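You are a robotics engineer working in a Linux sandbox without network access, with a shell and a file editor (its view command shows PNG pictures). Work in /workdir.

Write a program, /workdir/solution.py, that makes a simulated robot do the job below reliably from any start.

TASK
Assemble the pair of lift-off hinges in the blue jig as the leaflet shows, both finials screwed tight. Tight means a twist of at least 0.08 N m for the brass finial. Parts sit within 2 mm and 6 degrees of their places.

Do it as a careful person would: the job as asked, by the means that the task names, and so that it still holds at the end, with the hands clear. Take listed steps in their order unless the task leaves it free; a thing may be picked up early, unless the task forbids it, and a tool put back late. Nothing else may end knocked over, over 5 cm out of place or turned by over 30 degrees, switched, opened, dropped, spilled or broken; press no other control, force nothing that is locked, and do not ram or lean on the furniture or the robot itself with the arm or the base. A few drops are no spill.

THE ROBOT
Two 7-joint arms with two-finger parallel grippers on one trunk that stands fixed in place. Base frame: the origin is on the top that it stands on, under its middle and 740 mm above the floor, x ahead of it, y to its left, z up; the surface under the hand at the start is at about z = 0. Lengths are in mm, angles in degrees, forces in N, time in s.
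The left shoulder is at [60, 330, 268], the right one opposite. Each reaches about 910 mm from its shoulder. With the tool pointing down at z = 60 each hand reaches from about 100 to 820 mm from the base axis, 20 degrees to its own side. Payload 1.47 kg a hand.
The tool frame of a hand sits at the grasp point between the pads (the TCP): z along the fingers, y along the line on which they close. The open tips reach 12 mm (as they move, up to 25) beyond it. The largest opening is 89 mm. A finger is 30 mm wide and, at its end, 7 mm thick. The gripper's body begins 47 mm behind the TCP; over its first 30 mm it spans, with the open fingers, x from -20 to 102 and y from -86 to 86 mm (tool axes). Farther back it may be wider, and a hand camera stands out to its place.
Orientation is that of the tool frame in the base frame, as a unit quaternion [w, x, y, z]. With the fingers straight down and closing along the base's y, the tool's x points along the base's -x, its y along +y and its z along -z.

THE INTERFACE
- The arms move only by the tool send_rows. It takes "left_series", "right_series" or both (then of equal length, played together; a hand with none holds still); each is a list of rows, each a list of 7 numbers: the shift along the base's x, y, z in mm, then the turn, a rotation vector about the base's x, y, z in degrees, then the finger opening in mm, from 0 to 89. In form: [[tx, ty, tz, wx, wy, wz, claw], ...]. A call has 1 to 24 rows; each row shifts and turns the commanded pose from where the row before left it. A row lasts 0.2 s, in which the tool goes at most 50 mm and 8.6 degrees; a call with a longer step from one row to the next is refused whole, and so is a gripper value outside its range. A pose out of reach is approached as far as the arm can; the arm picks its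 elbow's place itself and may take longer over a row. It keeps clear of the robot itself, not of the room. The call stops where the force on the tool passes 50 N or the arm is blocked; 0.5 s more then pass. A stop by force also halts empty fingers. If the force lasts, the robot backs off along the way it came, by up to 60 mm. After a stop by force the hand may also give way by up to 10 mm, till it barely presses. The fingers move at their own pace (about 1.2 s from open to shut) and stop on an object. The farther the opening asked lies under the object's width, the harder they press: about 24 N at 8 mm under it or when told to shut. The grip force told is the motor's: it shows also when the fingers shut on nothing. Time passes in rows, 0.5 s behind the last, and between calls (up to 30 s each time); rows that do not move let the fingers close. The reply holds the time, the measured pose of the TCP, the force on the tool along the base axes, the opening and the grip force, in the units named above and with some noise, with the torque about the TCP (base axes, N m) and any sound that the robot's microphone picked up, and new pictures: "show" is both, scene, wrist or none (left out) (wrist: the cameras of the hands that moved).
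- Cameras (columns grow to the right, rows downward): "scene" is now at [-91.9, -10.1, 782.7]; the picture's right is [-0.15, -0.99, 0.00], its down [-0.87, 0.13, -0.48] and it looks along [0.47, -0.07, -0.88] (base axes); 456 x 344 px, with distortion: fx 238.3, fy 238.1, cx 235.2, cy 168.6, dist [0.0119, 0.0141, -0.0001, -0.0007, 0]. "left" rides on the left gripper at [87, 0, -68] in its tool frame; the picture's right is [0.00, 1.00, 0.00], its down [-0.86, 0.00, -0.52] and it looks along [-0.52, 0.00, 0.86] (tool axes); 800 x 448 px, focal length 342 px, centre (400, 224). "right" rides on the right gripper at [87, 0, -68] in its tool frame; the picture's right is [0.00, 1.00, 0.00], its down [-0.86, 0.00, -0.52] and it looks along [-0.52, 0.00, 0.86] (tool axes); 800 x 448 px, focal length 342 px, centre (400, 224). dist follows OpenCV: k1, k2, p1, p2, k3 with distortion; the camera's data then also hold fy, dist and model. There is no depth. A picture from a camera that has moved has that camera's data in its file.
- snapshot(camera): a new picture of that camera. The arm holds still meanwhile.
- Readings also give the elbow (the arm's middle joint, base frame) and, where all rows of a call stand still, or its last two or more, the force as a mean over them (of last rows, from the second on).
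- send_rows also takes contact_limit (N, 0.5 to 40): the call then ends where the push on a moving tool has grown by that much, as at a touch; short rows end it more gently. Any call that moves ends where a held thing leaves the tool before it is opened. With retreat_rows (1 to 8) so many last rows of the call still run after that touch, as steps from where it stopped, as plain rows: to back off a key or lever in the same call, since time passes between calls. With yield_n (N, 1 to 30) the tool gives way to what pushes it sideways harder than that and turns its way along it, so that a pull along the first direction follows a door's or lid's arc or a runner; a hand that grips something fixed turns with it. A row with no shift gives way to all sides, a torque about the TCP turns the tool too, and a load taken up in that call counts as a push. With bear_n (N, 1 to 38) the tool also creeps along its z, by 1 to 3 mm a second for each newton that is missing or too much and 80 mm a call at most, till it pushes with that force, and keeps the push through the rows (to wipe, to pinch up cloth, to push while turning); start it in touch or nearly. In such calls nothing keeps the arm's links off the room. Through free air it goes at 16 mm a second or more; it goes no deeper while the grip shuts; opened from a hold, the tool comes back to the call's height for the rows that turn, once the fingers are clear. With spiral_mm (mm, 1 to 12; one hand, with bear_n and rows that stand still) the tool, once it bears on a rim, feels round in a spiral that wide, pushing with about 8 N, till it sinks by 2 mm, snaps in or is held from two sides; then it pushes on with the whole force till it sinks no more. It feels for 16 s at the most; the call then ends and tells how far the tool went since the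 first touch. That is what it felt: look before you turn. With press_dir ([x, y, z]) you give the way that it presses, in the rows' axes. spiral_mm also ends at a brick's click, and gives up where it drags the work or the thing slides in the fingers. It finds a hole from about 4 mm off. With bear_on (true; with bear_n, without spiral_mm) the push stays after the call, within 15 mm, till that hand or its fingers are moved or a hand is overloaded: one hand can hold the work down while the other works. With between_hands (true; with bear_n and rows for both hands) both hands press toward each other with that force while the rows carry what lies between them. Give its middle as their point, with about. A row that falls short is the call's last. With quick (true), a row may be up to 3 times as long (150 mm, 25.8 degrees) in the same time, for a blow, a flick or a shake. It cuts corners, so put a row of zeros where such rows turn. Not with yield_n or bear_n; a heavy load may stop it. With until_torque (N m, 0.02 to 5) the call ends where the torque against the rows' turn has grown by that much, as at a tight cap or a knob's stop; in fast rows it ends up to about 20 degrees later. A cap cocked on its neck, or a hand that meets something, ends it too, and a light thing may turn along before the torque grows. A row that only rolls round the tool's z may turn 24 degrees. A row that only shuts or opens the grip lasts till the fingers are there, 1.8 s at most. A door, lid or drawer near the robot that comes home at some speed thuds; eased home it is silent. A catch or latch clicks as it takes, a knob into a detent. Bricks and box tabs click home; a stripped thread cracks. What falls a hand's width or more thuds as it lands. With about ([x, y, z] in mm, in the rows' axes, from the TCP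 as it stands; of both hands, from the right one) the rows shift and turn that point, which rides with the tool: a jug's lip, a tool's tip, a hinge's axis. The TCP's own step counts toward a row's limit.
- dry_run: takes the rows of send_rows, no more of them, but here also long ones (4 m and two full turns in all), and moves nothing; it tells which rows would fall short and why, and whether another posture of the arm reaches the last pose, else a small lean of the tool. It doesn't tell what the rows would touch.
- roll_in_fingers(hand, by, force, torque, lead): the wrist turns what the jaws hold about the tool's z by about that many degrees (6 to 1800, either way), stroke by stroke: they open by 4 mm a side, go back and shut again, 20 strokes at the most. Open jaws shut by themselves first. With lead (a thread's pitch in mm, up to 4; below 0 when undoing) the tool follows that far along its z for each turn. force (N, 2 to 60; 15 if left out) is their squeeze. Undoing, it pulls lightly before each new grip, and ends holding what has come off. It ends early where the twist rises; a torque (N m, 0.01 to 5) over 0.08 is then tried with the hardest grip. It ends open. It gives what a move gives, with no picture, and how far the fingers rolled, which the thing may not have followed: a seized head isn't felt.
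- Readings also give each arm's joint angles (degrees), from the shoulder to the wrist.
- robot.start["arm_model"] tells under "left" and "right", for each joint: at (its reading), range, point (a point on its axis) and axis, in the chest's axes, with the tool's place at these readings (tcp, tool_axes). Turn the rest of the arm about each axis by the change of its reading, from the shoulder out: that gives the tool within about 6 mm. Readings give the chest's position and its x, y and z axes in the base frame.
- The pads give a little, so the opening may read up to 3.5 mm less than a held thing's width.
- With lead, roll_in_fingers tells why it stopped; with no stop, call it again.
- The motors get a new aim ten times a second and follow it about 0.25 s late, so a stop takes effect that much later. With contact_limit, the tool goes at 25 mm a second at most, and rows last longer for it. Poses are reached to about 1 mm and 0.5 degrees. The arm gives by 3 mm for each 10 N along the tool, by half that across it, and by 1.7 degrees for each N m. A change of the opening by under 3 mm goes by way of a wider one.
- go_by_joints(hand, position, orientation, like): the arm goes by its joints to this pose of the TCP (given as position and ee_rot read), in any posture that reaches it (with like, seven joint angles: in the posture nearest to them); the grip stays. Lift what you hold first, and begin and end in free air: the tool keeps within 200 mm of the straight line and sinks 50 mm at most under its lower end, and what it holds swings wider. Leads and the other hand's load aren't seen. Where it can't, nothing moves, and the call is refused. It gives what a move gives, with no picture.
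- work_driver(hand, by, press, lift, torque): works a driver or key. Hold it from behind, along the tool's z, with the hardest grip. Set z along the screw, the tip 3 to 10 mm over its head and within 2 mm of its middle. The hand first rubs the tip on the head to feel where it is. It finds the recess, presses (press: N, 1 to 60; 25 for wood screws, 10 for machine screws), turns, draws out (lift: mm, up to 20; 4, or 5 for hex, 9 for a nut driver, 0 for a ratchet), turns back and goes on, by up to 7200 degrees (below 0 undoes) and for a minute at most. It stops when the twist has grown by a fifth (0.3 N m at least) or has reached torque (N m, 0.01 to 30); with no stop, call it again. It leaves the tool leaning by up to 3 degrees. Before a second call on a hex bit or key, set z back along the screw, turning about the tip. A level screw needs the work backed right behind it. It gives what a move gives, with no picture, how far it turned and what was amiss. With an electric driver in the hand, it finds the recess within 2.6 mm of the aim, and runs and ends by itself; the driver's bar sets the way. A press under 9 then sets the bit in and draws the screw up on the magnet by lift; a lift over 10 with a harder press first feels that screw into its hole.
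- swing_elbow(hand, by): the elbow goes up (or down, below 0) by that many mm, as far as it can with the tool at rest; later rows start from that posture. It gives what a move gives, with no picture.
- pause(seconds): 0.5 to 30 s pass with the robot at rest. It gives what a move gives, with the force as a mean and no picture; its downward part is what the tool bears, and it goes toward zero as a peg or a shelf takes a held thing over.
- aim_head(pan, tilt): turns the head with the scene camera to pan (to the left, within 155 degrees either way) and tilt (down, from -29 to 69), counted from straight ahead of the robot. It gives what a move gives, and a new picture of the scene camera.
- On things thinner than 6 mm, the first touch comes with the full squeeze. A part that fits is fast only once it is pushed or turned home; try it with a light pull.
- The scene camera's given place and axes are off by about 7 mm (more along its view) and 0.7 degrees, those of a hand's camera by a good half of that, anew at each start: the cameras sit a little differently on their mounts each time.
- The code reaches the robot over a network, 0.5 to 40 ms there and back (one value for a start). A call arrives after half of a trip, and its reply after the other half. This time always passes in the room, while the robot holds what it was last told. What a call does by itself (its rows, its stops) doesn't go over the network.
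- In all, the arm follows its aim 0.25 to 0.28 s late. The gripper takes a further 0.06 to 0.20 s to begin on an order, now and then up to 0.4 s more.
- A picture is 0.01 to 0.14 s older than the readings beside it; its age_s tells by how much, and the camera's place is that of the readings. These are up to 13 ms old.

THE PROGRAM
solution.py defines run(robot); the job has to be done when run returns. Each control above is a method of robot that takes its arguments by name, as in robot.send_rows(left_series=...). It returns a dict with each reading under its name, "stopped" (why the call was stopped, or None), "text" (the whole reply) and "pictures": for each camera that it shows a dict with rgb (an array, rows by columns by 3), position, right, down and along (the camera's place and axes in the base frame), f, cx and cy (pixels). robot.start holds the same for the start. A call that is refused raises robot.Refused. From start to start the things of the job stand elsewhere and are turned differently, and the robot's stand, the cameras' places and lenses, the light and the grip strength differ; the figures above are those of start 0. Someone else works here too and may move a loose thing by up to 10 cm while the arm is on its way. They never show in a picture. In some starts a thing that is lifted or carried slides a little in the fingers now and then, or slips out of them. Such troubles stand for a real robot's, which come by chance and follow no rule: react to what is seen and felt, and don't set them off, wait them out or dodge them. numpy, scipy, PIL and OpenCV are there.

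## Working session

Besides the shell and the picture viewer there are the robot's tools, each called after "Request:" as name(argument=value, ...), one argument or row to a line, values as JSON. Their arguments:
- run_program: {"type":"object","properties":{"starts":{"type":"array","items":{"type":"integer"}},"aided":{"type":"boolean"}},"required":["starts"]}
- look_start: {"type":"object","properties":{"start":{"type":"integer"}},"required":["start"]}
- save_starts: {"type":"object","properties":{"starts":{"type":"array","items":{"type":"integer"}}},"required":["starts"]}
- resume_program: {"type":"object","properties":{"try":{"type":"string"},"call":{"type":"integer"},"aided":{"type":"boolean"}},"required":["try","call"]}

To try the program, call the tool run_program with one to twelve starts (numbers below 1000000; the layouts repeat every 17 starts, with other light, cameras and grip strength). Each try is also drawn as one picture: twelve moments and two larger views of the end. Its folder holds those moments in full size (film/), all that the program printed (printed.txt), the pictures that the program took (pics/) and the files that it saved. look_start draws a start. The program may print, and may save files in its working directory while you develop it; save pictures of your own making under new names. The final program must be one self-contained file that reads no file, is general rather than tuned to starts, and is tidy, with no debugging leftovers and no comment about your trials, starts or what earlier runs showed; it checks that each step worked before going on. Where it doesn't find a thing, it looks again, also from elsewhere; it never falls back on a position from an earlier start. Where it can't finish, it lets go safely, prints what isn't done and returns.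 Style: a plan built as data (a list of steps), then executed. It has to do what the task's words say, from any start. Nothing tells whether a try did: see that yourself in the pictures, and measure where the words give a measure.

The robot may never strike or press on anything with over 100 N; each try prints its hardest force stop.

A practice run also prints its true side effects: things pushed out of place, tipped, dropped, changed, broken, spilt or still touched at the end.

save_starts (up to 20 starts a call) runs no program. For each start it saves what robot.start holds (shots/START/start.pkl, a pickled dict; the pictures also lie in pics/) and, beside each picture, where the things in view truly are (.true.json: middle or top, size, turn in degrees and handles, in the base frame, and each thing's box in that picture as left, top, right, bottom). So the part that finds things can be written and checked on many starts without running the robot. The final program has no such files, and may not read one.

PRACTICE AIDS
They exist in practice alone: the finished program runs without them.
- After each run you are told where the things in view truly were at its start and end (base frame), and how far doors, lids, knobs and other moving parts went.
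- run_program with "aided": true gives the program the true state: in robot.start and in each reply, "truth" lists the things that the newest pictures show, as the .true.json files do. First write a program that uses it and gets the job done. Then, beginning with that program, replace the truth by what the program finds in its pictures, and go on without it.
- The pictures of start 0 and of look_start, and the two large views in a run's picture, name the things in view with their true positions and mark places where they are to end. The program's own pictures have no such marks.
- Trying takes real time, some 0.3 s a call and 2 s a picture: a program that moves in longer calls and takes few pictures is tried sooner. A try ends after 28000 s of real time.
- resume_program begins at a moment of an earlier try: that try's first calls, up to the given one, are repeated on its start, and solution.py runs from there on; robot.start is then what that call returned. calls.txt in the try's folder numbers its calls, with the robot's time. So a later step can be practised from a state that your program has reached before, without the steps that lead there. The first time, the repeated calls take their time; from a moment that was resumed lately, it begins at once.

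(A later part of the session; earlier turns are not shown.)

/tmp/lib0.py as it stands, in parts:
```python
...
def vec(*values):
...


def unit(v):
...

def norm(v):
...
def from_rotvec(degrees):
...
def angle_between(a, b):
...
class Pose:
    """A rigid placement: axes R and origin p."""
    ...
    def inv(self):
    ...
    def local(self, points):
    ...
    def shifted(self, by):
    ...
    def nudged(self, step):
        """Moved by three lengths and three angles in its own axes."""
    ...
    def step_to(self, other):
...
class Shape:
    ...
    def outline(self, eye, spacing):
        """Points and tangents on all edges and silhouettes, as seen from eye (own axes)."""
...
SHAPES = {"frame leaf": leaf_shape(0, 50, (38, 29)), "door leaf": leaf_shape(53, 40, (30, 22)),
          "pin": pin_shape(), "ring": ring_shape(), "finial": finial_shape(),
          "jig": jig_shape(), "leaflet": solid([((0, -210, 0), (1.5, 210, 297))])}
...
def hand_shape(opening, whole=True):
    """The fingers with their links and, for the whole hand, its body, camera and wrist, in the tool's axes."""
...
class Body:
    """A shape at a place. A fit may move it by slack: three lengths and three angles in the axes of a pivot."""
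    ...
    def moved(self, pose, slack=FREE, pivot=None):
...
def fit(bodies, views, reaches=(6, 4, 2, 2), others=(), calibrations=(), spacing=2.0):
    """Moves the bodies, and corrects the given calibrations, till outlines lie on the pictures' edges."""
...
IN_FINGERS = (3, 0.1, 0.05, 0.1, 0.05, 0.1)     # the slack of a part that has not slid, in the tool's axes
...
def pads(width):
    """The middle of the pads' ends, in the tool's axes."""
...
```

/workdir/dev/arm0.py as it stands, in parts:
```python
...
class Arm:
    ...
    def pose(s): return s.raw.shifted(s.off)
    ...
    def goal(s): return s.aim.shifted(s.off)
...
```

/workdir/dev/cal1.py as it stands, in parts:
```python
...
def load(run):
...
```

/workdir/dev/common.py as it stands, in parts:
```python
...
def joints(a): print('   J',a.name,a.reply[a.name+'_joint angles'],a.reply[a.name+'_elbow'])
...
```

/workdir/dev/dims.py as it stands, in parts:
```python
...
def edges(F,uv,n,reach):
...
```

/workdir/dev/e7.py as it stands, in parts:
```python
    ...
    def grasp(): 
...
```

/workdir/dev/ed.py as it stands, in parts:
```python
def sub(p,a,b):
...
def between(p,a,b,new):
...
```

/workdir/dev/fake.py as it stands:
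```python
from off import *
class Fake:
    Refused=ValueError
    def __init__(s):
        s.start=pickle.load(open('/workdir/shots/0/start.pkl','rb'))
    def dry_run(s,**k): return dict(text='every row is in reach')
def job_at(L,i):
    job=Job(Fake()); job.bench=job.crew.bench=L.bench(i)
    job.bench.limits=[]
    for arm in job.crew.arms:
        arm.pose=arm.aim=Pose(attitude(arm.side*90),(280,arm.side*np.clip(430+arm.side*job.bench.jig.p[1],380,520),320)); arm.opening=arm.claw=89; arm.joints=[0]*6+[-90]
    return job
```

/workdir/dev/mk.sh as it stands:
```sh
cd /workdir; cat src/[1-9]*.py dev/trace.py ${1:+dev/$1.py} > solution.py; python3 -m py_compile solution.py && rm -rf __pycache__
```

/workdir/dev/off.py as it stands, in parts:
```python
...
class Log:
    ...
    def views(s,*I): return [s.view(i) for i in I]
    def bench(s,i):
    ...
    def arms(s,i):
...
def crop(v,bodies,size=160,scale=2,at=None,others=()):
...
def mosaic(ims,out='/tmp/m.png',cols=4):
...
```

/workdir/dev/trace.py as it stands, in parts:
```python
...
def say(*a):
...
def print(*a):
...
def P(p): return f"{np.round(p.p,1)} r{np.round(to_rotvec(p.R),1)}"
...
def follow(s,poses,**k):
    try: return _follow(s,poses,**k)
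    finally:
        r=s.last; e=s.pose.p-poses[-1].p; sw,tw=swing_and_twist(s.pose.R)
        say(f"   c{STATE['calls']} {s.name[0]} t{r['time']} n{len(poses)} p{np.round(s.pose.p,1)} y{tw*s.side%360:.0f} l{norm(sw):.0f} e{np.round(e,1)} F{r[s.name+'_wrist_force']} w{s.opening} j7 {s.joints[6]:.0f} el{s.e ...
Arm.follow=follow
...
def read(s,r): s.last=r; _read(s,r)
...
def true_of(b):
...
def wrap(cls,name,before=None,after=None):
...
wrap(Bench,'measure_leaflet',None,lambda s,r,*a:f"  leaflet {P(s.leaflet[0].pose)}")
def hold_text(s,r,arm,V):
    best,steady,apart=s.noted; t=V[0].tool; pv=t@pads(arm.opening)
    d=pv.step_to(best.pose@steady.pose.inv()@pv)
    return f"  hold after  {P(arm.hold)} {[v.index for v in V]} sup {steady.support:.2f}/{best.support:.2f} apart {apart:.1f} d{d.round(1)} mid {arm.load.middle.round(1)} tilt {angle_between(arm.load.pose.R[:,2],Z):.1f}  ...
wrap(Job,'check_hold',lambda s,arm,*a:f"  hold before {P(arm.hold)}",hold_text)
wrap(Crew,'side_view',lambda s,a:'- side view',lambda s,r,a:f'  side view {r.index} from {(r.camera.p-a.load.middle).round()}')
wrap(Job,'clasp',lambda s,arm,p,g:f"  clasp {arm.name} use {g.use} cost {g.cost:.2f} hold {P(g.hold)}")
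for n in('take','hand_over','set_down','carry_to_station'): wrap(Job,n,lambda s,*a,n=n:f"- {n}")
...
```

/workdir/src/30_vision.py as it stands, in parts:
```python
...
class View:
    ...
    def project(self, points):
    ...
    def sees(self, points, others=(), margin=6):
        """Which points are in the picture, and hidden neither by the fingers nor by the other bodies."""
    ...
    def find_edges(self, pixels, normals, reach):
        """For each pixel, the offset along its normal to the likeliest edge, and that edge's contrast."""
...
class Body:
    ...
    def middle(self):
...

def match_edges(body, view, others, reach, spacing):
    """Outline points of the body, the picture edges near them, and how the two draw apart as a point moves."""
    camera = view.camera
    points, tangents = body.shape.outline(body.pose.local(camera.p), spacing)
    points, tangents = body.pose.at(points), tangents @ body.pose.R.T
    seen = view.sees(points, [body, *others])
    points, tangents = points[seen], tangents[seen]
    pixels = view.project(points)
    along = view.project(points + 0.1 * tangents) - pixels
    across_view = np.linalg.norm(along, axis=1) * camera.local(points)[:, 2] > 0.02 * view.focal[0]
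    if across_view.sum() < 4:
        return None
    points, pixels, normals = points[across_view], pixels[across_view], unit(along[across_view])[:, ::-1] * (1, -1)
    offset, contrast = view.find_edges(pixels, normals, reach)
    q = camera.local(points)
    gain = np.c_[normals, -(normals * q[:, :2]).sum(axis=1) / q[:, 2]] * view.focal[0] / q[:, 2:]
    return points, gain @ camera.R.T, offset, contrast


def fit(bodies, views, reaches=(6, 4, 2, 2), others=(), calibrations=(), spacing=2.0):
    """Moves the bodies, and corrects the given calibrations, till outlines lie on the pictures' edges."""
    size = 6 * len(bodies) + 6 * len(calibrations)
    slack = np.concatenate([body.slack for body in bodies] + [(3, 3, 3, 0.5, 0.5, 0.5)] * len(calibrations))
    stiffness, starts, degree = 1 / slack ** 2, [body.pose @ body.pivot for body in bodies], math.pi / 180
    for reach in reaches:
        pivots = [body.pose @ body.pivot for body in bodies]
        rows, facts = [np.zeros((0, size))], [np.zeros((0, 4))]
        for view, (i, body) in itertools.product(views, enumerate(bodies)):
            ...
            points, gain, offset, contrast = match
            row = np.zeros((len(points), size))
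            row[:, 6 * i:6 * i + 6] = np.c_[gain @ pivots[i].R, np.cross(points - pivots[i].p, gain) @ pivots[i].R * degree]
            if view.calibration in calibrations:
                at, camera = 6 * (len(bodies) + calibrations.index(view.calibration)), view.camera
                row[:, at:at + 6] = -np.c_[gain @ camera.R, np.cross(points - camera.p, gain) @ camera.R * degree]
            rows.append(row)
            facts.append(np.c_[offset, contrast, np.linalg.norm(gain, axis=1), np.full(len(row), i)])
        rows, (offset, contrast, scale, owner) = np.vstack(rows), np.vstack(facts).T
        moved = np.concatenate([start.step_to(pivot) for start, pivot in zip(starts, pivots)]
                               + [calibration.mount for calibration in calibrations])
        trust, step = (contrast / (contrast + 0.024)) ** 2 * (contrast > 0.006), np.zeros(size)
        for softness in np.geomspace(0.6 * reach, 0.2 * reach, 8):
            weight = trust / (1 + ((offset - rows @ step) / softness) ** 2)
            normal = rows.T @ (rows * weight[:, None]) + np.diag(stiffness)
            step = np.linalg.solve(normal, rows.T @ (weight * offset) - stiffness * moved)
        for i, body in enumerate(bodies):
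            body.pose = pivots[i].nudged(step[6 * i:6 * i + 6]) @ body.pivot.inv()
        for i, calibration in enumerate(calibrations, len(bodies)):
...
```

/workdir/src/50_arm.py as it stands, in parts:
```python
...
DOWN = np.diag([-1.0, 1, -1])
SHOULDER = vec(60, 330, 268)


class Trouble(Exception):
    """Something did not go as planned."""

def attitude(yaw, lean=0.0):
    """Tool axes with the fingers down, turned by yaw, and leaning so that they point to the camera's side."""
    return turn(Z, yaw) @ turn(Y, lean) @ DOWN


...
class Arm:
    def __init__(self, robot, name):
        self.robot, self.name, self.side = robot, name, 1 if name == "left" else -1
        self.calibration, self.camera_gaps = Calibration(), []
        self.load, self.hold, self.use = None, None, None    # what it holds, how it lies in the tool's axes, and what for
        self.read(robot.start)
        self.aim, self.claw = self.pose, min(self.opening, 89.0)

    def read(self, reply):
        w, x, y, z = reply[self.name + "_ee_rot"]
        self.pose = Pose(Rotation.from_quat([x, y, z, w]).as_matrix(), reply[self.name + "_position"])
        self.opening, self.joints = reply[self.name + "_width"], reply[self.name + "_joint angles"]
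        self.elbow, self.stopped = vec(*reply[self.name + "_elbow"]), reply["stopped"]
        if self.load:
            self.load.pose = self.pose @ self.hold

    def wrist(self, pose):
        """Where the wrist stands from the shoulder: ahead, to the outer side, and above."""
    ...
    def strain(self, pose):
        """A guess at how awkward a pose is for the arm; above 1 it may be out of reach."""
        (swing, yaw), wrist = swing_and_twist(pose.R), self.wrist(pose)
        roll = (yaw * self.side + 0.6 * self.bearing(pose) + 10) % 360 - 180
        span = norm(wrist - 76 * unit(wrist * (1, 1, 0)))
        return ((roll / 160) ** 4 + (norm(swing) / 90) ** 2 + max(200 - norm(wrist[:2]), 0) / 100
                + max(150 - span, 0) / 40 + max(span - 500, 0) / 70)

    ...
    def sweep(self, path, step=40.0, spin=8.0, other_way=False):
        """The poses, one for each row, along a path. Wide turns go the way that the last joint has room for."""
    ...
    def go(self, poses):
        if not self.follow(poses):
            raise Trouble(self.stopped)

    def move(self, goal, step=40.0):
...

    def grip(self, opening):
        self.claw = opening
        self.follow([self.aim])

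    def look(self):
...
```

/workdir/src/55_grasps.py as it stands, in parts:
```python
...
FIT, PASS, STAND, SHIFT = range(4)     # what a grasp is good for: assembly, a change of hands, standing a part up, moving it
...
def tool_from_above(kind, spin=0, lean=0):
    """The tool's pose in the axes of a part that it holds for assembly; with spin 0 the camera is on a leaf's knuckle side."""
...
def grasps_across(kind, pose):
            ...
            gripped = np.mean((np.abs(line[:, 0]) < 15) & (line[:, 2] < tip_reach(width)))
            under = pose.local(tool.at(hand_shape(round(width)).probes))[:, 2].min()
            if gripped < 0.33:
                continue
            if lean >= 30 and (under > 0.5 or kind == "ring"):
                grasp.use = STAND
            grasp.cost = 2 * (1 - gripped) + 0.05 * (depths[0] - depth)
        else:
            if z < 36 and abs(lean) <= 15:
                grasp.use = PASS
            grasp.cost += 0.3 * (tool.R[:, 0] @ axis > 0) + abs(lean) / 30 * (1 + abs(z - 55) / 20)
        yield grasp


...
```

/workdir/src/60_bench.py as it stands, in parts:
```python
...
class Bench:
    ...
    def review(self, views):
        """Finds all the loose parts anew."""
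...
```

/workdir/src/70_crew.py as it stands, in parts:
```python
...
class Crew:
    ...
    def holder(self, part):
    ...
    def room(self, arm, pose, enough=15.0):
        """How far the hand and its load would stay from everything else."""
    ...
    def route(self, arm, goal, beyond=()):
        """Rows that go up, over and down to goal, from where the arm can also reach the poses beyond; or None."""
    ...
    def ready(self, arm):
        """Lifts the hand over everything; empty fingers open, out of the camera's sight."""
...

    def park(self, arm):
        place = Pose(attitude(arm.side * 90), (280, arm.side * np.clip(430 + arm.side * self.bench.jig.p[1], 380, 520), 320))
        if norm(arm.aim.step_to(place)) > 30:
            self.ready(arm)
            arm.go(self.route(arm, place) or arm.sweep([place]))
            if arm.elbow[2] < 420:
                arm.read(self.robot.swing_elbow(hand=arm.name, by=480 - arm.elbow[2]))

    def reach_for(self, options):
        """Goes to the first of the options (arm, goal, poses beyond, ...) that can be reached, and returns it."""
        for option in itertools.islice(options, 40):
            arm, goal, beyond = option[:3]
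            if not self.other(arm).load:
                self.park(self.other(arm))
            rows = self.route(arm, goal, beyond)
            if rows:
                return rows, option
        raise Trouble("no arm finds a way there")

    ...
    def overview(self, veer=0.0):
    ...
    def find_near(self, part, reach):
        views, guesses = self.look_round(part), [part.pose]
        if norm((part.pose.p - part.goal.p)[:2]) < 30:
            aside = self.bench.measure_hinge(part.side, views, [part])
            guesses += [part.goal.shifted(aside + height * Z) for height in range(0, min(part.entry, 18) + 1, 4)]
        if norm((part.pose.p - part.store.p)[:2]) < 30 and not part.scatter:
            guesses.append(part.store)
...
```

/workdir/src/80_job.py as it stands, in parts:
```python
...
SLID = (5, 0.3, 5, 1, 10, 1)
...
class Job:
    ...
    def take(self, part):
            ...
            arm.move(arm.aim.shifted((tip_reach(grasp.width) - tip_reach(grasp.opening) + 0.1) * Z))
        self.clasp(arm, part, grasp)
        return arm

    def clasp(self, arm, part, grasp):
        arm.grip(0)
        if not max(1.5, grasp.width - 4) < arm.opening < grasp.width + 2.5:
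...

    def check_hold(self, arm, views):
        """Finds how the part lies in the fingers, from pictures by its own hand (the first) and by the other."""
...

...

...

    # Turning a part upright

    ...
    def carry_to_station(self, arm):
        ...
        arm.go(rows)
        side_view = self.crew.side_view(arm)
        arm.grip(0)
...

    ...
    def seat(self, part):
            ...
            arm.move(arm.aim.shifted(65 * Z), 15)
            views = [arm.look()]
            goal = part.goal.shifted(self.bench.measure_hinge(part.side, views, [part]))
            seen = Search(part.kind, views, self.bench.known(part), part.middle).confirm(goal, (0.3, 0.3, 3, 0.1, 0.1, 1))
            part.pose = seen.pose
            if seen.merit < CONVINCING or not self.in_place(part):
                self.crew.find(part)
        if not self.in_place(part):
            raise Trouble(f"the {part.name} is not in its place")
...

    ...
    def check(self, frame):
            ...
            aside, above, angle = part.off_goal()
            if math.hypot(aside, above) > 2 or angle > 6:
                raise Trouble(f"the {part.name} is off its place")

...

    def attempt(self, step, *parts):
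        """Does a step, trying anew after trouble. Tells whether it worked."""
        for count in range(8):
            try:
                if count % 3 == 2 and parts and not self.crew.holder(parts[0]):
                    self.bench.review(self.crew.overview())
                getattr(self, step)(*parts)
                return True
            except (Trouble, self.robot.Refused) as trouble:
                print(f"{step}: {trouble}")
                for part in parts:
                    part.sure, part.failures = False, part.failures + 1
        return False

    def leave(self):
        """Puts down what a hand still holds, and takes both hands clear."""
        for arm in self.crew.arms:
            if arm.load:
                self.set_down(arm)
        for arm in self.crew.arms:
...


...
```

```bash
cd /workdir; cat > dev/f4.py <<'E'
import sys; sys.path.insert(0,'/workdir/dev')
from off import *
ims=[]
for run,i,j in eval(sys.argv[1]):
    L=Log(run); V=L.views(i,j); pose,w,(kind,side,hold,use)=[a for a in L.arms(i) if a[2]][0]
    tool=V[0].tool; body=Body(kind,SHAPES[kind],Pose()); pivot=tool@pads(w); screens=[Body('hand',hand_shape(round(w),False),tool)]
    st=body.moved(tool@hold,IN_FINGERS,pivot); fit([st],V[:1],(6,4,2,2),screens,spacing=1.5)
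    ims+=[crop(V[0],[],64,4,at=st.middle),crop(V[0],[st],64,4),crop(V[1],[],42,6,at=st.middle),crop(V[1],[st],42,6,others=screens)]
mosaic(ims)
E
python3 dev/f4.py "[('023_start0',57,56),('023_start5',35,34),('023_start9',39,38)]"
```

```text
(no output)
```

View /tmp/m.png

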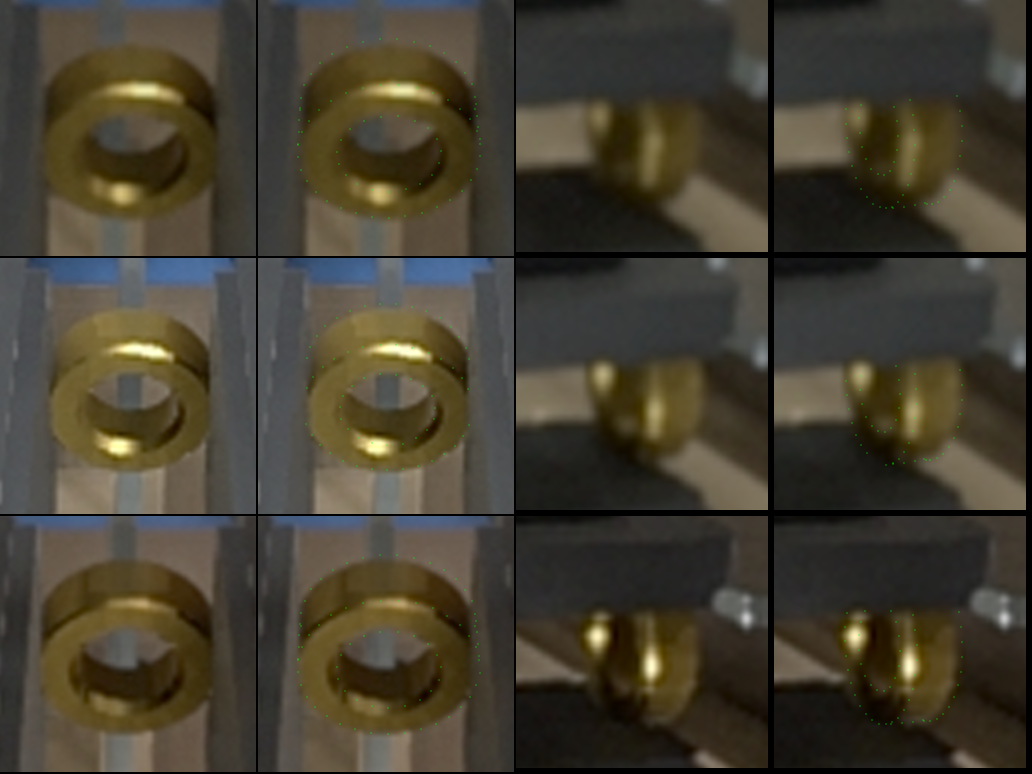

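```bash
cd /workdir; cat > /tmp/e.py <<'E'
import sys; sys.path.insert(0,'/workdir/dev')
from ed import *
V='src/30_vision.py'; A='src/50_arm.py'; G='src/55_grasps.py'; Bn='src/60_bench.py'; C='src/70_crew.py'; J='src/80_job.py'; T='dev/trace.py'
between(V,'def match_edges','def fit(','''def visible_outline(body, view, others, spacing):
    """The points of a body's outline that show in a view, their pixels, and the outline's normals there."""
    camera = view.camera
    points, tangents = body.shape.outline(body.pose.local(camera.p), spacing)
    points, tangents = body.pose.at(points), tangents @ body.pose.R.T
    pixels = view.project(points)
    along = view.project(points + 0.1 * tangents) - pixels
    across_view = np.linalg.norm(along, axis=1) * camera.local(points)[:, 2] > 0.02 * view.focal[0]
    seen = across_view & view.sees(points, [body, *others])
    return points[seen], pixels[seen], unit(along[seen])[:, ::-1] * (1, -1)


def drift(body, view, earlier):
    """How far, in pixels, the edges of a body have gone up or down between two pictures from the same place."""
    _, pixels, normals = visible_outline(body, view, [], 0.7)
    level = np.abs(normals[:, 1]) > 0.6
    if level.sum() < 4:
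        return math.inf
    offsets, contrasts = zip(*(picture.find_edges(pixels[level], normals[level], 5) for picture in (view, earlier)))
    contrast = np.min(contrasts, axis=0) + 1e-4
    return np.quantile(np.abs(np.subtract(*offsets)), 0.5, weights=(contrast / (contrast + 0.024)) ** 2, method="inverted_cdf")


''')
between(V,'def fit(','        rows, (offset, contrast, scale','''def fit(bodies, views, reaches=(6, 4, 2, 2), others=(), calibrations=(), spacing=2.0, depth_slack=0.001):
    """Moves the bodies, and corrects the given calibrations, till outlines lie on the pictures' edges.

    With depth_slack, a body may look as large in each view as if it were that much nearer or farther.
    """
    slack = np.concatenate([body.slack for body in bodies] + [(3, 3, 3, 0.5, 0.5, 0.5)] * len(calibrations)
                           + [[depth_slack] * len(views)])
    size, stiffness, degree = len(slack), 1 / slack ** 2, math.pi / 180
    starts = [body.pose @ body.pivot for body in bodies]
    for reach in reaches:
        pivots = [body.pose @ body.pivot for body in bodies]
        rows, facts = [np.zeros((0, size))], [np.zeros((0, 4))]
        for (k, view), (i, body) in itertools.product(enumerate(views), enumerate(bodies)):
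            points, pixels, normals = visible_outline(body, view, [b for b in (*bodies, *others) if b is not body], spacing)
            if len(points) < 4:
                continue
            offset, contrast = view.find_edges(pixels, normals, reach)
            camera, q = view.camera, view.camera.local(points)
            gain = (np.c_[normals, -(normals * q[:, :2]).sum(axis=1) / q[:, 2]] * view.focal[0] / q[:, 2:]) @ camera.R.T
            row = np.zeros((len(points), size))
            row[:, 6 * i:6 * i + 6] = np.c_[gain @ pivots[i].R, np.cross(points - pivots[i].p, gain) @ pivots[i].R * degree]
            row[:, -1 - k] = gain @ unit(points.mean(axis=0) - camera.p)
            if view.calibration in calibrations:
                at = 6 * (len(bodies) + calibrations.index(view.calibration))
                row[:, at:at + 6] = -np.c_[gain @ camera.R, np.cross(points - camera.p, gain) @ camera.R * degree]
            rows.append(row)
            facts.append(np.c_[offset, contrast, np.linalg.norm(gain, axis=1), np.full(len(row), i)])
''')
sub(V,"+ [calibration.mount for calibration in calibrations])","+ [calibration.mount for calibration in calibrations] + [np.zeros(len(views))])")

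sub(G,'''            if z < 36 and abs(lean) <= 15:
                grasp.use = PASS
''','''            taker = Body("hand", hand_shape(25), pose @ tool_from_above(kind, 90 * (kind == "pin")))
            if z < 36 and abs(lean) <= 15 and taker.room([Body("hand", hand_shape(round(width)), tool)]) >= 15:
                grasp.use = PASS
''')
sub(A,"max(200 - norm(wrist[:2]), 0) / 100","max(210 - norm(wrist[:2]), 0) / 45")
sub(A,'''def attitude(''','''class Stuck(Trouble):
    """An arm does not get to where it should."""


def attitude(''')
sub(A,'''        if not self.follow(poses):
            raise Trouble(self.stopped)
''','''        if not self.follow(poses):
            raise Stuck(self.stopped)
''')
sub(A,'''    def grip(self, opening):''','''    def unwind(self, goal):
        """Goes to a pose in free air by the joints, into the posture that leaves them most room."""
        x, y, z, w = map(float, Rotation.from_matrix(goal.R).as_quat())
        self.read(self.robot.go_by_joints(hand=self.name, position=goal.p.tolist(), orientation=[w, x, y, z], like=EASY_JOINTS))
        self.aim = self.pose

    def grip(self, opening):''')
sub(A,"SHOULDER = vec(60, 330, 268)\n","SHOULDER = vec(60, 330, 268)\nEASY_JOINTS = [0, -35, 0, 130, 0, 85, -90]\n")
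sub(A,"self.load, self.hold, self.use = None, None, None    # what it holds, how it lies in the tool's axes, and what for",
"""self.load, self.hold, self.use = None, None, None    # what it holds, how it lies in the tool's axes, and what for
        self.hold_view = None                                # its own picture of the load, from when the hold was known""")
sub(A,'''        self.elbow, self.stopped = vec(*reply[self.name + "_elbow"]), reply["stopped"]''','''        self.stopped = reply["stopped"]''')
between(C,'    def park(self','    def reach_for','''    def park(self, arm):
        """Takes the hand up and out to its side, and eases the arm there."""
        place = Pose(attitude(arm.side * 90), (280, arm.side * np.clip(430 + arm.side * self.bench.jig.p[1], 380, 520), 320))
        if norm(arm.aim.step_to(place)) > 30:
            self.ready(arm)
            arm.follow(self.route(arm, place) or arm.sweep([arm.aim.shifted(max(300 - arm.aim.p[2], 0) * Z)]))
        if norm(arm.aim.step_to(place)) > 30 or np.abs(np.subtract(arm.joints, EASY_JOINTS)).max() > 60:
            arm.unwind(place)

''')
sub(C,'raise Trouble("no arm finds a way there")','raise Stuck("no arm finds a way there")')

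between(J,'    def check_hold','    # Turning a part upright','''    def fit_hold(self, arm, views, slack, slide=(0, 0, 0)):
        """The held part fitted to pictures, the first of them by its own hand, from a slide (x, z, tilt) on."""
        tool, (x, z, tilt) = views[0].tool, slide
        pivot = tool @ pads(arm.opening)
        slid = pivot.nudged(vec(x, 0, z, 0, tilt, 0))
        body = arm.load.moved(slid @ pivot.inv() @ tool @ arm.hold, slack, slid)
        hand = Body("hand", hand_shape(round(arm.opening), False), tool)
        fit([body], views, (6, 4, 2, 2), [hand], spacing=1.5, depth_slack=4)
        return body

    def check_hold(self, arm, views):
        """Finds how the part lies in the fingers. Its own hand's picture tells enough only if it has not slid."""
        best = self.fit_hold(arm, views, SLID if views[1:] else IN_FINGERS)
        for scale in (1, 2, 3) if views[1:] else ():
            for slide in scale * np.array(list(itertools.product((0, -3, 3), (0, 3), (0, -4, 4))))[1:]:
                best = max(best, self.fit_hold(arm, views, SLID, slide), key=lambda body: body.support + 0.02 * (body is best))
            if best.support > 0.6:
                break
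        if best.support > 0.4:
            arm.hold = views[0].tool.inv() @ best.pose
            arm.load.pose = arm.pose @ arm.hold
        arm.hold_view = views[0]
        return best

''')
sub(J,'''        self.clasp(arm, part, grasp)
        return arm
''','''        self.clasp(arm, part, grasp)
        if grasp.use == FIT:
            self.check_hold(arm, [arm.look()])
        return arm
''')
between(J,'        side_view = self.crew.side_view(arm)','        aside = self','''        views = [arm.look()]
        if part.misses or drift(part.moved(views[0].tool @ arm.hold), views[0], arm.hold_view) > 0.8:
            side_view = self.crew.side_view(arm)
            arm.grip(0)
            views = [arm.look(), side_view]
        self.check_hold(arm, views)
''')
sub(J,"if math.hypot(aside, above) > 2 or angle > 6:","if max(aside, abs(above)) > 2 or angle > 6:")
between(J,'    def attempt(self','    def leave','''    def attempt(self, step, *parts):
        """Does a step, trying anew after trouble. Tells whether it worked."""
        stuck = False
        for count in range(8):
            try:
                for arm in self.crew.arms * stuck:
                    self.crew.park(arm)
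                if count % 3 == 2 and parts and not self.crew.holder(parts[0]):
                    self.bench.review(self.crew.overview())
                getattr(self, step)(*parts)
                return True
            except (Trouble, self.robot.Refused) as trouble:
                print(f"{step}: {trouble}")
                stuck = isinstance(trouble, Stuck)
                for part in parts:
                    part.sure, part.failures = False, part.failures + 1
        return False

''')
between(T,'def hold_text',"wrap(Job,'check_hold'",'''def hold_text(s,r,arm,V):
    return f"  hold after  {P(arm.hold)} {[v.index for v in V]} sup {r.support:.2f} mid {arm.load.middle.round(1)} tilt {angle_between(arm.load.pose.R[:,2],Z):.1f} {true_of(arm.load)}"
_drift=drift
def drift(b,v,e):
    d=_drift(b,v,e); say(f'  drift {b.kind} {v.index} {e.index} {d:.2f}'); return d
wrap(Arm,'unwind',lambda s,g:f'  unwind {s.name} from {s.pose.p.round()} {s.joints}',lambda s,r,g:f'  unwound c{STATE["calls"]} t{s.last["time"]} {s.joints} {s.stopped}')
''')
sub(T,"j7 {s.joints[6]:.0f} el{s.elbow[2]:.0f}","j{[round(j) for j in s.joints]}")
E
python3 /tmp/e.py && sh dev/mk.sh; cat > dev/tr.sh <<'E'
# tr.sh run [from-pattern] [to-pattern]: the trace without the plain moves
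sed -n "/${2:-===}/,/${3:-NEVERMATCH}/p" /workdir/runs/$1/trace.txt | grep -v "view [0-9]*$" | grep -v "^   c[0-9]* [lr] t.* j\[[^]]*\] \(7\|20\|4\|3\|10\)\? *$" | grep -v "hold before\|dry:" | sed 's/ F\[[^]]*\]//; s/ j\[[^]]*\]//; s/([0-9.]*s)//; s/\.0\([],]\)/\1/g; s/  */ /g' | uniq | cut -c1-${W:-160}
E
cat > dev/f5.py <<'E'
import sys; sys.path.insert(0,'/workdir/dev')
from fake import *
import re
for run in sys.argv[1:]:
    L=Log(run); last=None
    for line in open(f'/workdir/runs/{run}/trace.txt'):
        m=re.search(r'hold before \[(.*)\] r\[(.*)\]',line)
        if m: before=Pose(from_rotvec(np.array(m.group(2).split(),float)),np.array(m.group(1).split(),float))
        m=re.search(r'hold after .*\] \[(\d+), (\d+)\] sup',line)
        if not m: continue
        i,j=map(int,m.groups())
        if j>i: last=i; continue
        job=job_at(L,i); k=[n for n,a in enumerate(L.arms(i)) if a[2]][0]; arm=job.crew.arms[k]; arm.pose,arm.opening,(kind,side,arm.hold,_)=L.arms(i)[k]
        arm.load=job.bench.parts[kind,side]; h=arm.hold; V=L.views(i,j)
        job.check_hold(arm,V[:1]); a=arm.load.pose; arm.hold=h
        b=job.check_hold(arm,V); pv=arm.pose@pads(arm.opening); d=pv.step_to(arm.load.pose@a.inv()@pv)
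        print(run[-2:],i,kind,'%.2f'%b.support,d[[0,2,4]].round(1),'end',(arm.load.pose.p-a.p).round(1), 'drift %.2f'%drift(arm.load.moved(V[0].tool@h),V[0],L.view(last)) if last and kind=='door leaf' else '')
E
python3 dev/f5.py 023_start0 023_start3 023_start5 023_start9
```

```text
t0 15 frame leaf 0.70 [-0.4  0.4  0.2] end [ 0.   0.1 -0.3] 
t0 45 frame leaf 0.67 [-0.  -0.1 -0. ] end [ 0.1 -0.1  0.1] 
t0 49 pin 0.65 [ 0.  -0.5  0.3] end [ 0.2 -0.4  0.5] 
t0 53 pin 0.80 [0.2 0.  0.1] end [ 0.1  0.3 -0. ] 
t0 57 ring 0.71 [-0.1  0.7 -3.1] end [ 0.   0.6 -0.6] 
t0 61 ring 0.78 [ 0.6 -0.7 -0.7] end [0.2 0.6 0.5] 
t3 15 frame leaf 0.72 [-0.2  0.8  0.1] end [-0.2  0.1 -0.7] 
t3 19 frame leaf 0.70 [ 0.1 -0.3  0. ] end [0.1 0.1 0.3] 
t3 23 pin 0.75 [-1.4  6.9 -2.2] end [ 0.2  3.8 -7. ] 
t3 27 pin 0.77 [ 0.  -0.1 -0.1] end [-0.1 -0.1  0.1] 
t3 29 pin 0.76 [-0.9  0.5  0.9] end [-0.   0.  -0.3] 
t3 33 ring 0.72 [ 0.3 -0.  -2.9] end [0.1 0.1 0. ] 
t3 37 ring 0.80 [ 0.5 -0.5 -0.1] end [-0.   0.6  0.3] 
t3 51 door leaf 0.77 [0.3 0.2 0.6] end [0.4 1.1 0.1] drift 0.33
t3 61 door leaf 0.77 [ 0.2 -0.1  0. ] end [-0.  -0.2  0.1] drift 0.31
t3 77 finial 0.79 [ 0.3 -0.2 -2.4] end [-0.2 -0.4  0.3] 
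t3 83 finial 0.68 [-0.1  0.3 -2.2] end [-0.1 -0.8 -0.2] 
t5 19 frame leaf 0.68 [ 0.5 -0.6  0.3] end [-0.  -1.   0.7] 
t5 23 frame leaf 0.74 [ 0.  -0.8  0.3] end [0.2 0.5 1. ] 
t5 27 pin 0.85 [ 0.1 -0.  -0.2] end [0.  0.1 0. ] 
t5 31 pin 0.80 [ 1.1 -1.3 -0.5] end [-0.1  0.6  1.4] 
t5 35 ring 0.77 [-0.9  1.1 -2.7] end [-0.1  1.3 -1. ] 
t5 39 ring 0.80 [ 0.4 -0.5  0.9] end [0.  0.7 0.5] 
t5 49 door leaf 0.75 [-0.5  0.1 -0.3] end [ 0.2 -0.8 -0.2] drift 0.30
t5 63 door leaf 0.70 [-0.3  0.  -0.5] end [-0.   1.  -0.2] drift 0.24
t5 67 finial 0.75 [-0.1  0.  -1.6] end [-0.2 -0.5 -0. ] 
t5 73 finial 0.80 [-0.1  0.1 -1.3] end [-0.1 -0.5 -0.1] 
t9 23 frame leaf 0.77 [ 0.3 -0.2  0. ] end [-0.1 -0.3  0.2] 
t9 27 frame leaf 0.76 [-0.2 -0.  -0.4] end [ 0.1 -0.7 -0.2] 
t9 31 pin 0.75 [ 1.3 -1.  -1.3] end [-0.   0.1  1. ] 
t9 35 pin 0.76 [-0.5  0.3  2.6] end [-0.1  2.3 -0.3] 
t9 39 ring 0.72 [-1.2  0.9  1.5] end [ 0.3  1.  -0.9] 
t9 43 ring 0.72 [ 0.5 -0.6  1. ] end [0.1 0.8 0.5] 
t9 53 door leaf 0.69 [-0.1  0.7  0.7] end [ 0.3  1.  -0.4] drift 0.26
t9 67 door leaf 0.68 [-0.1  0.6  0.5] end [-0.3 -0.6 -0.3] drift 0.15
t9 71 finial 0.76 [ 1.2 -1.2 -2.1] end [ 0.2 -0.6  1.3] 
t9 77 finial 0.79 [-0.3  0.5 -2.1] end [-0.1 -0.9 -0.5] 
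```

```bash
cd /workdir && ls && ls src dev && wc -l src/*.py && cat dev/mk.sh && cat dev/tr.sh && cat src/10_geometry.py src/20_shapes.py
```

```text
dev
pics
runs
shots
solution.py
src
start0
dev:
arm0.py
base.py
cal1.py
common.py
crop.py
d1.py
d2.py
dims.py
e1.py
e10.py
e11.py
e12.py
e13.py
e2.py
e3.py
e4.py
e5.py
e6.py
e7.py
e8.py
e9.py
ed.py
f1.py
f2.py
f3.py
f4.py
f5.py
fake.py
mk.sh
off.py
p1.py
p2.py
rect.py
s1.py
sfm.py
tr.sh
trace.py
x1.py
zoom.py

src:
10_geometry.py
20_shapes.py
30_vision.py
40_search.py
50_arm.py
55_grasps.py
60_bench.py
70_crew.py
80_job.py
  228 src/10_geometry.py
  107 src/20_shapes.py
  225 src/30_vision.py
  111 src/40_search.py
  147 src/50_arm.py
  105 src/55_grasps.py
  143 src/60_bench.py
  162 src/70_crew.py
  394 src/80_job.py
 1622 total
cd /workdir; cat src/[1-9]*.py dev/trace.py ${1:+dev/$1.py} > solution.py; python3 -m py_compile solution.py && rm -rf __pycache__
# tr.sh run [from-pattern] [to-pattern]: the trace without the plain moves
sed -n "/${2:-===}/,/${3:-NEVERMATCH}/p" /workdir/runs/$1/trace.txt | grep -v "view [0-9]*$" | grep -v "^   c[0-9]* [lr] t.* j\[[^]]*\] \(7\|20\|4\|3\|10\)\? *$" | grep -v "hold before\|dry:" | sed 's/ F\[[^]]*\]//; s/ j\[[^]]*\]//; s/([0-9.]*s)//; s/\.0\([],]\)/\1/g; s/  */ /g' | uniq | cut -c1-${W:-160}
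import functools
import itertools
import math

import cv2
import numpy as np
from scipy.spatial.transform import Rotation

X, Y, Z = np.eye(3)
HANDS = ("left", "right")


# ---------------------------------------------------------------- geometry

def vec(*values):
    return np.array(values, float)


def unit(v):
    v = np.asarray(v, float)
    return v / np.maximum(np.linalg.norm(v, axis=-1, keepdims=True), 1e-9)


def norm(v):
    return float(np.linalg.norm(v))


def turn(axis, degrees):
    return Rotation.from_rotvec(unit(axis) * math.radians(degrees)).as_matrix()


def from_rotvec(degrees):
    return Rotation.from_rotvec(np.radians(degrees)).as_matrix()


def to_rotvec(R):
    return np.degrees(Rotation.from_matrix(R).as_rotvec())


def angle_between(a, b):
    return math.degrees(math.acos(np.clip(unit(a) @ unit(b), -1, 1)))


def rotation_between(a, b):
    """The least rotation that takes the direction a to b."""
    return turn(np.cross(a, b) + 1e-9 * X, angle_between(a, b))


def axes_from(z, x):
    """The right-handed axes with this z, and with x as near to the given one as can be."""
    z = unit(z)
    y = np.cross(z, x)
    if norm(y) < 1e-6:
        y = np.cross(z, np.roll(z, 1) + vec(0.1, 0.2, 0.3))
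    y = unit(y)
    return np.column_stack([np.cross(y, z), y, z])


class Pose:
    """A rigid placement: axes R and origin p."""

    def __init__(self, R=None, p=(0, 0, 0)):
        self.R = np.eye(3) if R is None else np.array(R, float)
        self.p = np.array(p, float)

    def __matmul__(self, other):
        return Pose(self.R @ other.R, self.R @ other.p + self.p)

    def inv(self):
        return Pose(self.R.T, -self.R.T @ self.p)

    def at(self, points):
        return np.asarray(points, float) @ self.R.T + self.p

    def local(self, points):
        return (np.asarray(points, float) - self.p) @ self.R

    def shifted(self, by):
        return Pose(self.R, self.p + by)

    def nudged(self, step):
        """Moved by three lengths and three angles in its own axes."""
        return self @ Pose(from_rotvec(step[3:]), step[:3])

    def step_to(self, other):
        between = self.inv() @ other
        return np.r_[between.p, to_rotvec(between.R)]

    def toward(self, other, share):
        spin = to_rotvec(other.R @ self.R.T)
        return Pose(from_rotvec(spin * share) @ self.R, self.p + (other.p - self.p) * share)


class Shape:
    """A rigid thing: the edges that pictures show of it, and the solids that it is made of."""

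    def __init__(self):
        self.lines, self.circles, self.rods, self.domes, self.boxes = [], [], [], [], []

    def bounds(self):
        spans = [*self.boxes, *(((-r, -r, z0), (r, r, z1)) for z0, z1, r in self.rods),
                 *(((-r, -r, z - r), (r, r, z + r)) for z, r in self.domes)]
        return np.min([lo for lo, _ in spans], axis=0), np.max([hi for _, hi in spans], axis=0)

    @property
    def middle(self):
        return np.mean(self.bounds, axis=0)

    def skin(self):
        """300 points spread evenly over the surface, and for each its share of the area, along the normal."""
        lo, hi = self.bounds
        depth = norm(hi - lo) / 100
        points = np.random.default_rng(0).uniform(lo - depth, hi + depth, (200000, 3))
        gap = self.distance(points)
        points, gap = (values[(gap > 0) & (gap < depth)][:12000] for values in (points, gap))
        normals = unit(np.stack([self.distance(points + 0.01 * axis) - gap for axis in (X, Y, Z)], -1))
        points = points - normals * gap[:, None]
        keys, nearest, owner, chosen = np.c_[points, 3 * depth * normals], np.full(len(points), np.inf), 0, []
        for i in range(300):
            chosen.append(nearest.argmax())
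            apart = ((keys - keys[chosen[-1]]) ** 2).sum(axis=1)
            owner, nearest = np.where(apart < nearest, i, owner), np.minimum(apart, nearest)
        areas = np.stack([np.bincount(owner, normals[:, axis], 300) for axis in range(3)], -1)
        return points[chosen], areas / len(points)

    def probes(self):
        """Points along the edges of the solids, for telling how near they come to other solids."""
        wire = Shape()
        for lo, hi in self.boxes:
            wire.box(lo, hi)
        for z0, z1, radius in self.rods:
            for z in np.linspace(z0, z1, 2 + int((z1 - z0) / max(radius, 8))):
                wire.circle((0, 0, z), radius)
        for (z, radius), axis in itertools.product(self.domes, (X, Y)):
            wire.circle((0, 0, z), radius, axis)
        spacing = np.clip(np.ptp(self.bounds, axis=0).max() / 20, 3, 6)
        return np.vstack([wire.outline(X, spacing)[0], *(end for line in wire.lines for end in line)])

    def loop(self, *corners):
        self.lines += [(vec(*a), vec(*b)) for a, b in zip(corners, corners[1:] + corners[:1])]

    def box(self, a, b, edges="all"):
        lo, hi = np.minimum(a, b).astype(float), np.maximum(a, b).astype(float)
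        self.boxes.append((lo, hi))
        ring = [(lo[0], lo[1]), (hi[0], lo[1]), (hi[0], hi[1]), (lo[0], hi[1])]
        if edges:
            self.loop(*[(x, y, hi[2]) for x, y in ring])
        if edges == "all":
            self.loop(*[(x, y, lo[2]) for x, y in ring])
            self.lines += [(vec(x, y, lo[2]), vec(x, y, hi[2])) for x, y in ring]

    def circle(self, centre, radius, axis=Z):
        self.circles.append((vec(*centre), radius, axes_from(axis, X)))

    def rod(self, z0, z1, radius, rims):
        """A cylinder round the shape's z axis; rims are the circles at both ends, as (radius, depth)."""
        sunk = max(depth for _, depth in rims)
        self.rods.append((z0 + sunk, z1 - sunk, radius))
        for rim, depth in rims:
            self.circle((0, 0, z0 + depth), rim)
            self.circle((0, 0, z1 - depth), rim)

    def outline(self, eye, spacing):
        """Points and tangents on all edges and silhouettes, as seen from eye (own axes)."""
        lines = list(self.lines)
        reach = max(norm(eye[:2]), 1e-6)
        for z0, z1, radius in self.rods:
            spread = math.acos(min(radius / reach, 1.0))
            for side in (-spread, spread):
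                a = math.atan2(eye[1], eye[0]) + side
                foot = vec(radius * math.cos(a), radius * math.sin(a), 0)
                lines.append((foot + z0 * Z, foot + z1 * Z))
        circles = list(self.circles)
        for z, radius in self.domes:
            sight = eye - z * Z
            near = radius / norm(sight)
            circles.append((z * Z + sight * near ** 2, radius * math.sqrt(1 - near ** 2), axes_from(sight, X)))
        points, tangents = [], []
        for a, b in lines:
            count = max(1, int(norm(b - a) / spacing + 0.37))
            points.append(a + np.outer((np.arange(count) + 0.5) / count, b - a))
            tangents.append(np.tile(unit(b - a), (count, 1)))
        for centre, radius, axes in circles:
            count = max(8, int(2 * math.pi * radius / spacing + 0.37))
            a = np.arange(count) * 2 * math.pi / count
            points.append(centre + radius * np.c_[np.cos(a), np.sin(a)] @ axes[:, :2].T)
            tangents.append(np.c_[-np.sin(a), np.cos(a)] @ axes[:, :2].T)
        return np.vstack(points), np.vstack(tangents)

    def hides(self, points, eye, swell=-0.2):
        """Which points lie behind one of the solids, grown by swell, as seen from eye (own axes)."""
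        sight = eye - points
        sight = np.where(np.abs(sight) < 1e-9, 1e-9, sight)
        hidden = np.zeros(len(points), bool)

        def slab(lo, hi, columns):
            a = (lo - swell - points[:, columns]) / sight[:, columns]
            b = (hi + swell - points[:, columns]) / sight[:, columns]
            return np.minimum(a, b).max(axis=1), np.maximum(a, b).min(axis=1)

        def round_span(offset, direction, radius):
            aa = (direction ** 2).sum(axis=1)
            middle = -(offset * direction).sum(axis=1) / aa
            half = np.sqrt(np.maximum(middle ** 2 - ((offset ** 2).sum(axis=1) - (radius + swell) ** 2) / aa, 0))
            return middle - half, middle + half

        spans = [slab(lo, hi, slice(0, 3)) for lo, hi in self.boxes]
        for z0, z1, radius in self.rods:
            (a, b), (c, d) = slab(z0, z1, slice(2, 3)), round_span(points[:, :2], sight[:, :2], radius)
            spans.append((np.maximum(a, c), np.minimum(b, d)))
        spans += [round_span(points - z * Z, sight, radius) for z, radius in self.domes]
        for enter, leave in spans:
            hidden |= np.maximum(enter, 0) < np.minimum(leave, 1) - 1e-9
        return hidden

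    def distance(self, points):
        """The signed distance of points (own axes) from the solids."""
        def boxed(q):
            return np.linalg.norm(np.maximum(q, 0), axis=-1) + np.minimum(q.max(axis=-1), 0)

        gaps = [boxed(np.maximum(lo - points, points - hi)) for lo, hi in self.boxes]
        radial, height = np.hypot(points[..., 0], points[..., 1]), points[..., 2]
        gaps += [boxed(np.stack([radial - r, np.maximum(z0 - height, height - z1)], -1)) for z0, z1, r in self.rods]
        gaps += [np.hypot(radial, height - z) - r for z, r in self.domes]
        return np.min(gaps, axis=0)


# ---------------------------------------------------------------- the things of the job (mm)
# The jig's axes: x across it, y along it to the left. A part's z is its axis as assembled,
# from its lower end; a leaf's x points from the knuckle to the plate.

JIG_TOP, BLOCK_TOP, STATION = 10.0, 24.0, 66.0
KNUCKLE, LEAF_HEIGHT, RING_HEIGHT, PIN_LENGTH = 47.0, 100.0, 6.0, 76.0


def slotted_blocks(shape, side, floor, top, walls, slots, pockets):
    for spans, gap in ((slots, 4.2), (pockets, 10.2)):
        for (y0, y1), half in itertools.product(spans, (1, -1)):
            shape.box((half * gap, side * y0, floor), (half * 17, side * y1, top), "top")
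    for y0, y1 in walls:
        shape.box((-17, side * y0, floor), (17, side * y1, top), "top")


def jig_shape():
    shape = Shape()
    shape.box((-36, -149.9, 0.8), (36, 149.9, 9.3))
    for side in (1, -1):
        slotted_blocks(shape, side, 9, 28, [(18.3, 23.8), (118.2, 123.6)], [(25.5, 55.8), (76.2, 116.5)], [(57.5, 74.5)])
        for x in (-26, 26):
            shape.box((x - 6, side * 134, 9), (x + 6, side * 146, 16), None)
    return shape


def rack_shape(side):
    shape = Shape()
    shape.box((-27.8, -87.7, 0.8), (27.8, 87.7, 7.6))
    slotted_blocks(shape, side, 7, 36.5, [(-77.4, -71.9), (-9.9, -4.4), (18.4, 23.9), (75.8, 81.4)],
                   [(-51.7, -11.5), (25.6, 55.8)], [(-70.1, -53.3), (57.4, 74.2)])
    return shape


def block_shape(side):
    shape = Shape()
    shape.box((-20.1, -70.1, 0.8), (20.1, 70.1, BLOCK_TOP))
    shape.circle((0, side * 45, BLOCK_TOP), 4)
    return shape


def leaf_shape(knuckle_from, width, hole_columns):
    shape = Shape()
    shape.rod(knuckle_from, knuckle_from + KNUCKLE, 8, [(8, 0.5), (7.5, 0), (5.3, 0), (4.2, 1.1)])
    shape.box((8.2, -1.5, 0), (width, 1.5, LEAF_HEIGHT))
    outer, inner = hole_columns
    for (x, z), y in itertools.product(((outer, 12), (inner, 37), (inner, 63), (outer, 88)), (1.5, -1.5)):
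        shape.circle((x, y, z), 2, Y)
    return shape


def pin_shape():
    shape = Shape()
    shape.rod(0, PIN_LENGTH, 3.9, [(3.9, 0.9), (3, 0)])
    return shape


def ring_shape():
    shape = Shape()
    shape.rod(0, RING_HEIGHT, 7.9, [(7.9, 0.1), (4.5, 0)])
    return shape


def finial_shape():
    shape = Shape()
    shape.rod(0, 6, 3.3, [(3, 0)])
    shape.rod(5, 19, 8.3, [(8.3, 0.8)])
    shape.domes.append((19, 7.5))
    return shape


def solid(boxes=(), rods=()):
    shape = Shape()
    shape.rods = list(rods)
    for a, b in boxes:
        shape.box(a, b)
    return shape


SHAPES = {"frame leaf": leaf_shape(0, 50, (38, 29)), "door leaf": leaf_shape(53, 40, (30, 22)),
          "pin": pin_shape(), "ring": ring_shape(), "finial": finial_shape(),
          "jig": jig_shape(), "leaflet": solid([((0, -210, 0), (1.5, 210, 297))])}
FIXTURES = ("jig", "rack", "block")
COLOURS = {"frame leaf": "steel", "door leaf": "steel", "pin": "steel", "ring": "brass", "finial": "brass",
           "jig": "blue", "leaflet": "paper"}


def tip_reach(opening):
    """How far the finger tips stand beyond the TCP: the fingers swing on 55 mm links."""
    return math.sqrt(55 ** 2 - ((min(opening, 89) - 18) / 2) ** 2) - 30


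@functools.lru_cache(maxsize=None)
def hand_shape(opening, whole=True):
    """The fingers with their links and, for the whole hand, its body, camera and wrist, in the tool's axes."""
    tip, half, boxes = tip_reach(opening), opening / 2, [((-20, -50, -80), (20, 50, -47))]
    for s in (1, -1):
        boxes += [((-15.5, s * half, tip - 40), (15.5, s * (half + 7), tip)),
                  ((-10, s * half, tip - 40), (10, s * (half + 13), tip - 14)),
                  ((-17, s * (half + 2), tip - 54), (17, s * (half + 20), tip - 36)),
                  ((-17, s * (half + 8), -75), (17, s * (half + 35), tip - 50))]
    if not whole:
        return solid(boxes)
    boxes += [((-40, -62, -150), (40, 62, -77)), ((-62, -35, -145), (-30, 35, -92)), ((40, -46, -105), (106, 46, -50))]
    return solid(boxes, [(-325, -150, 55)])
```

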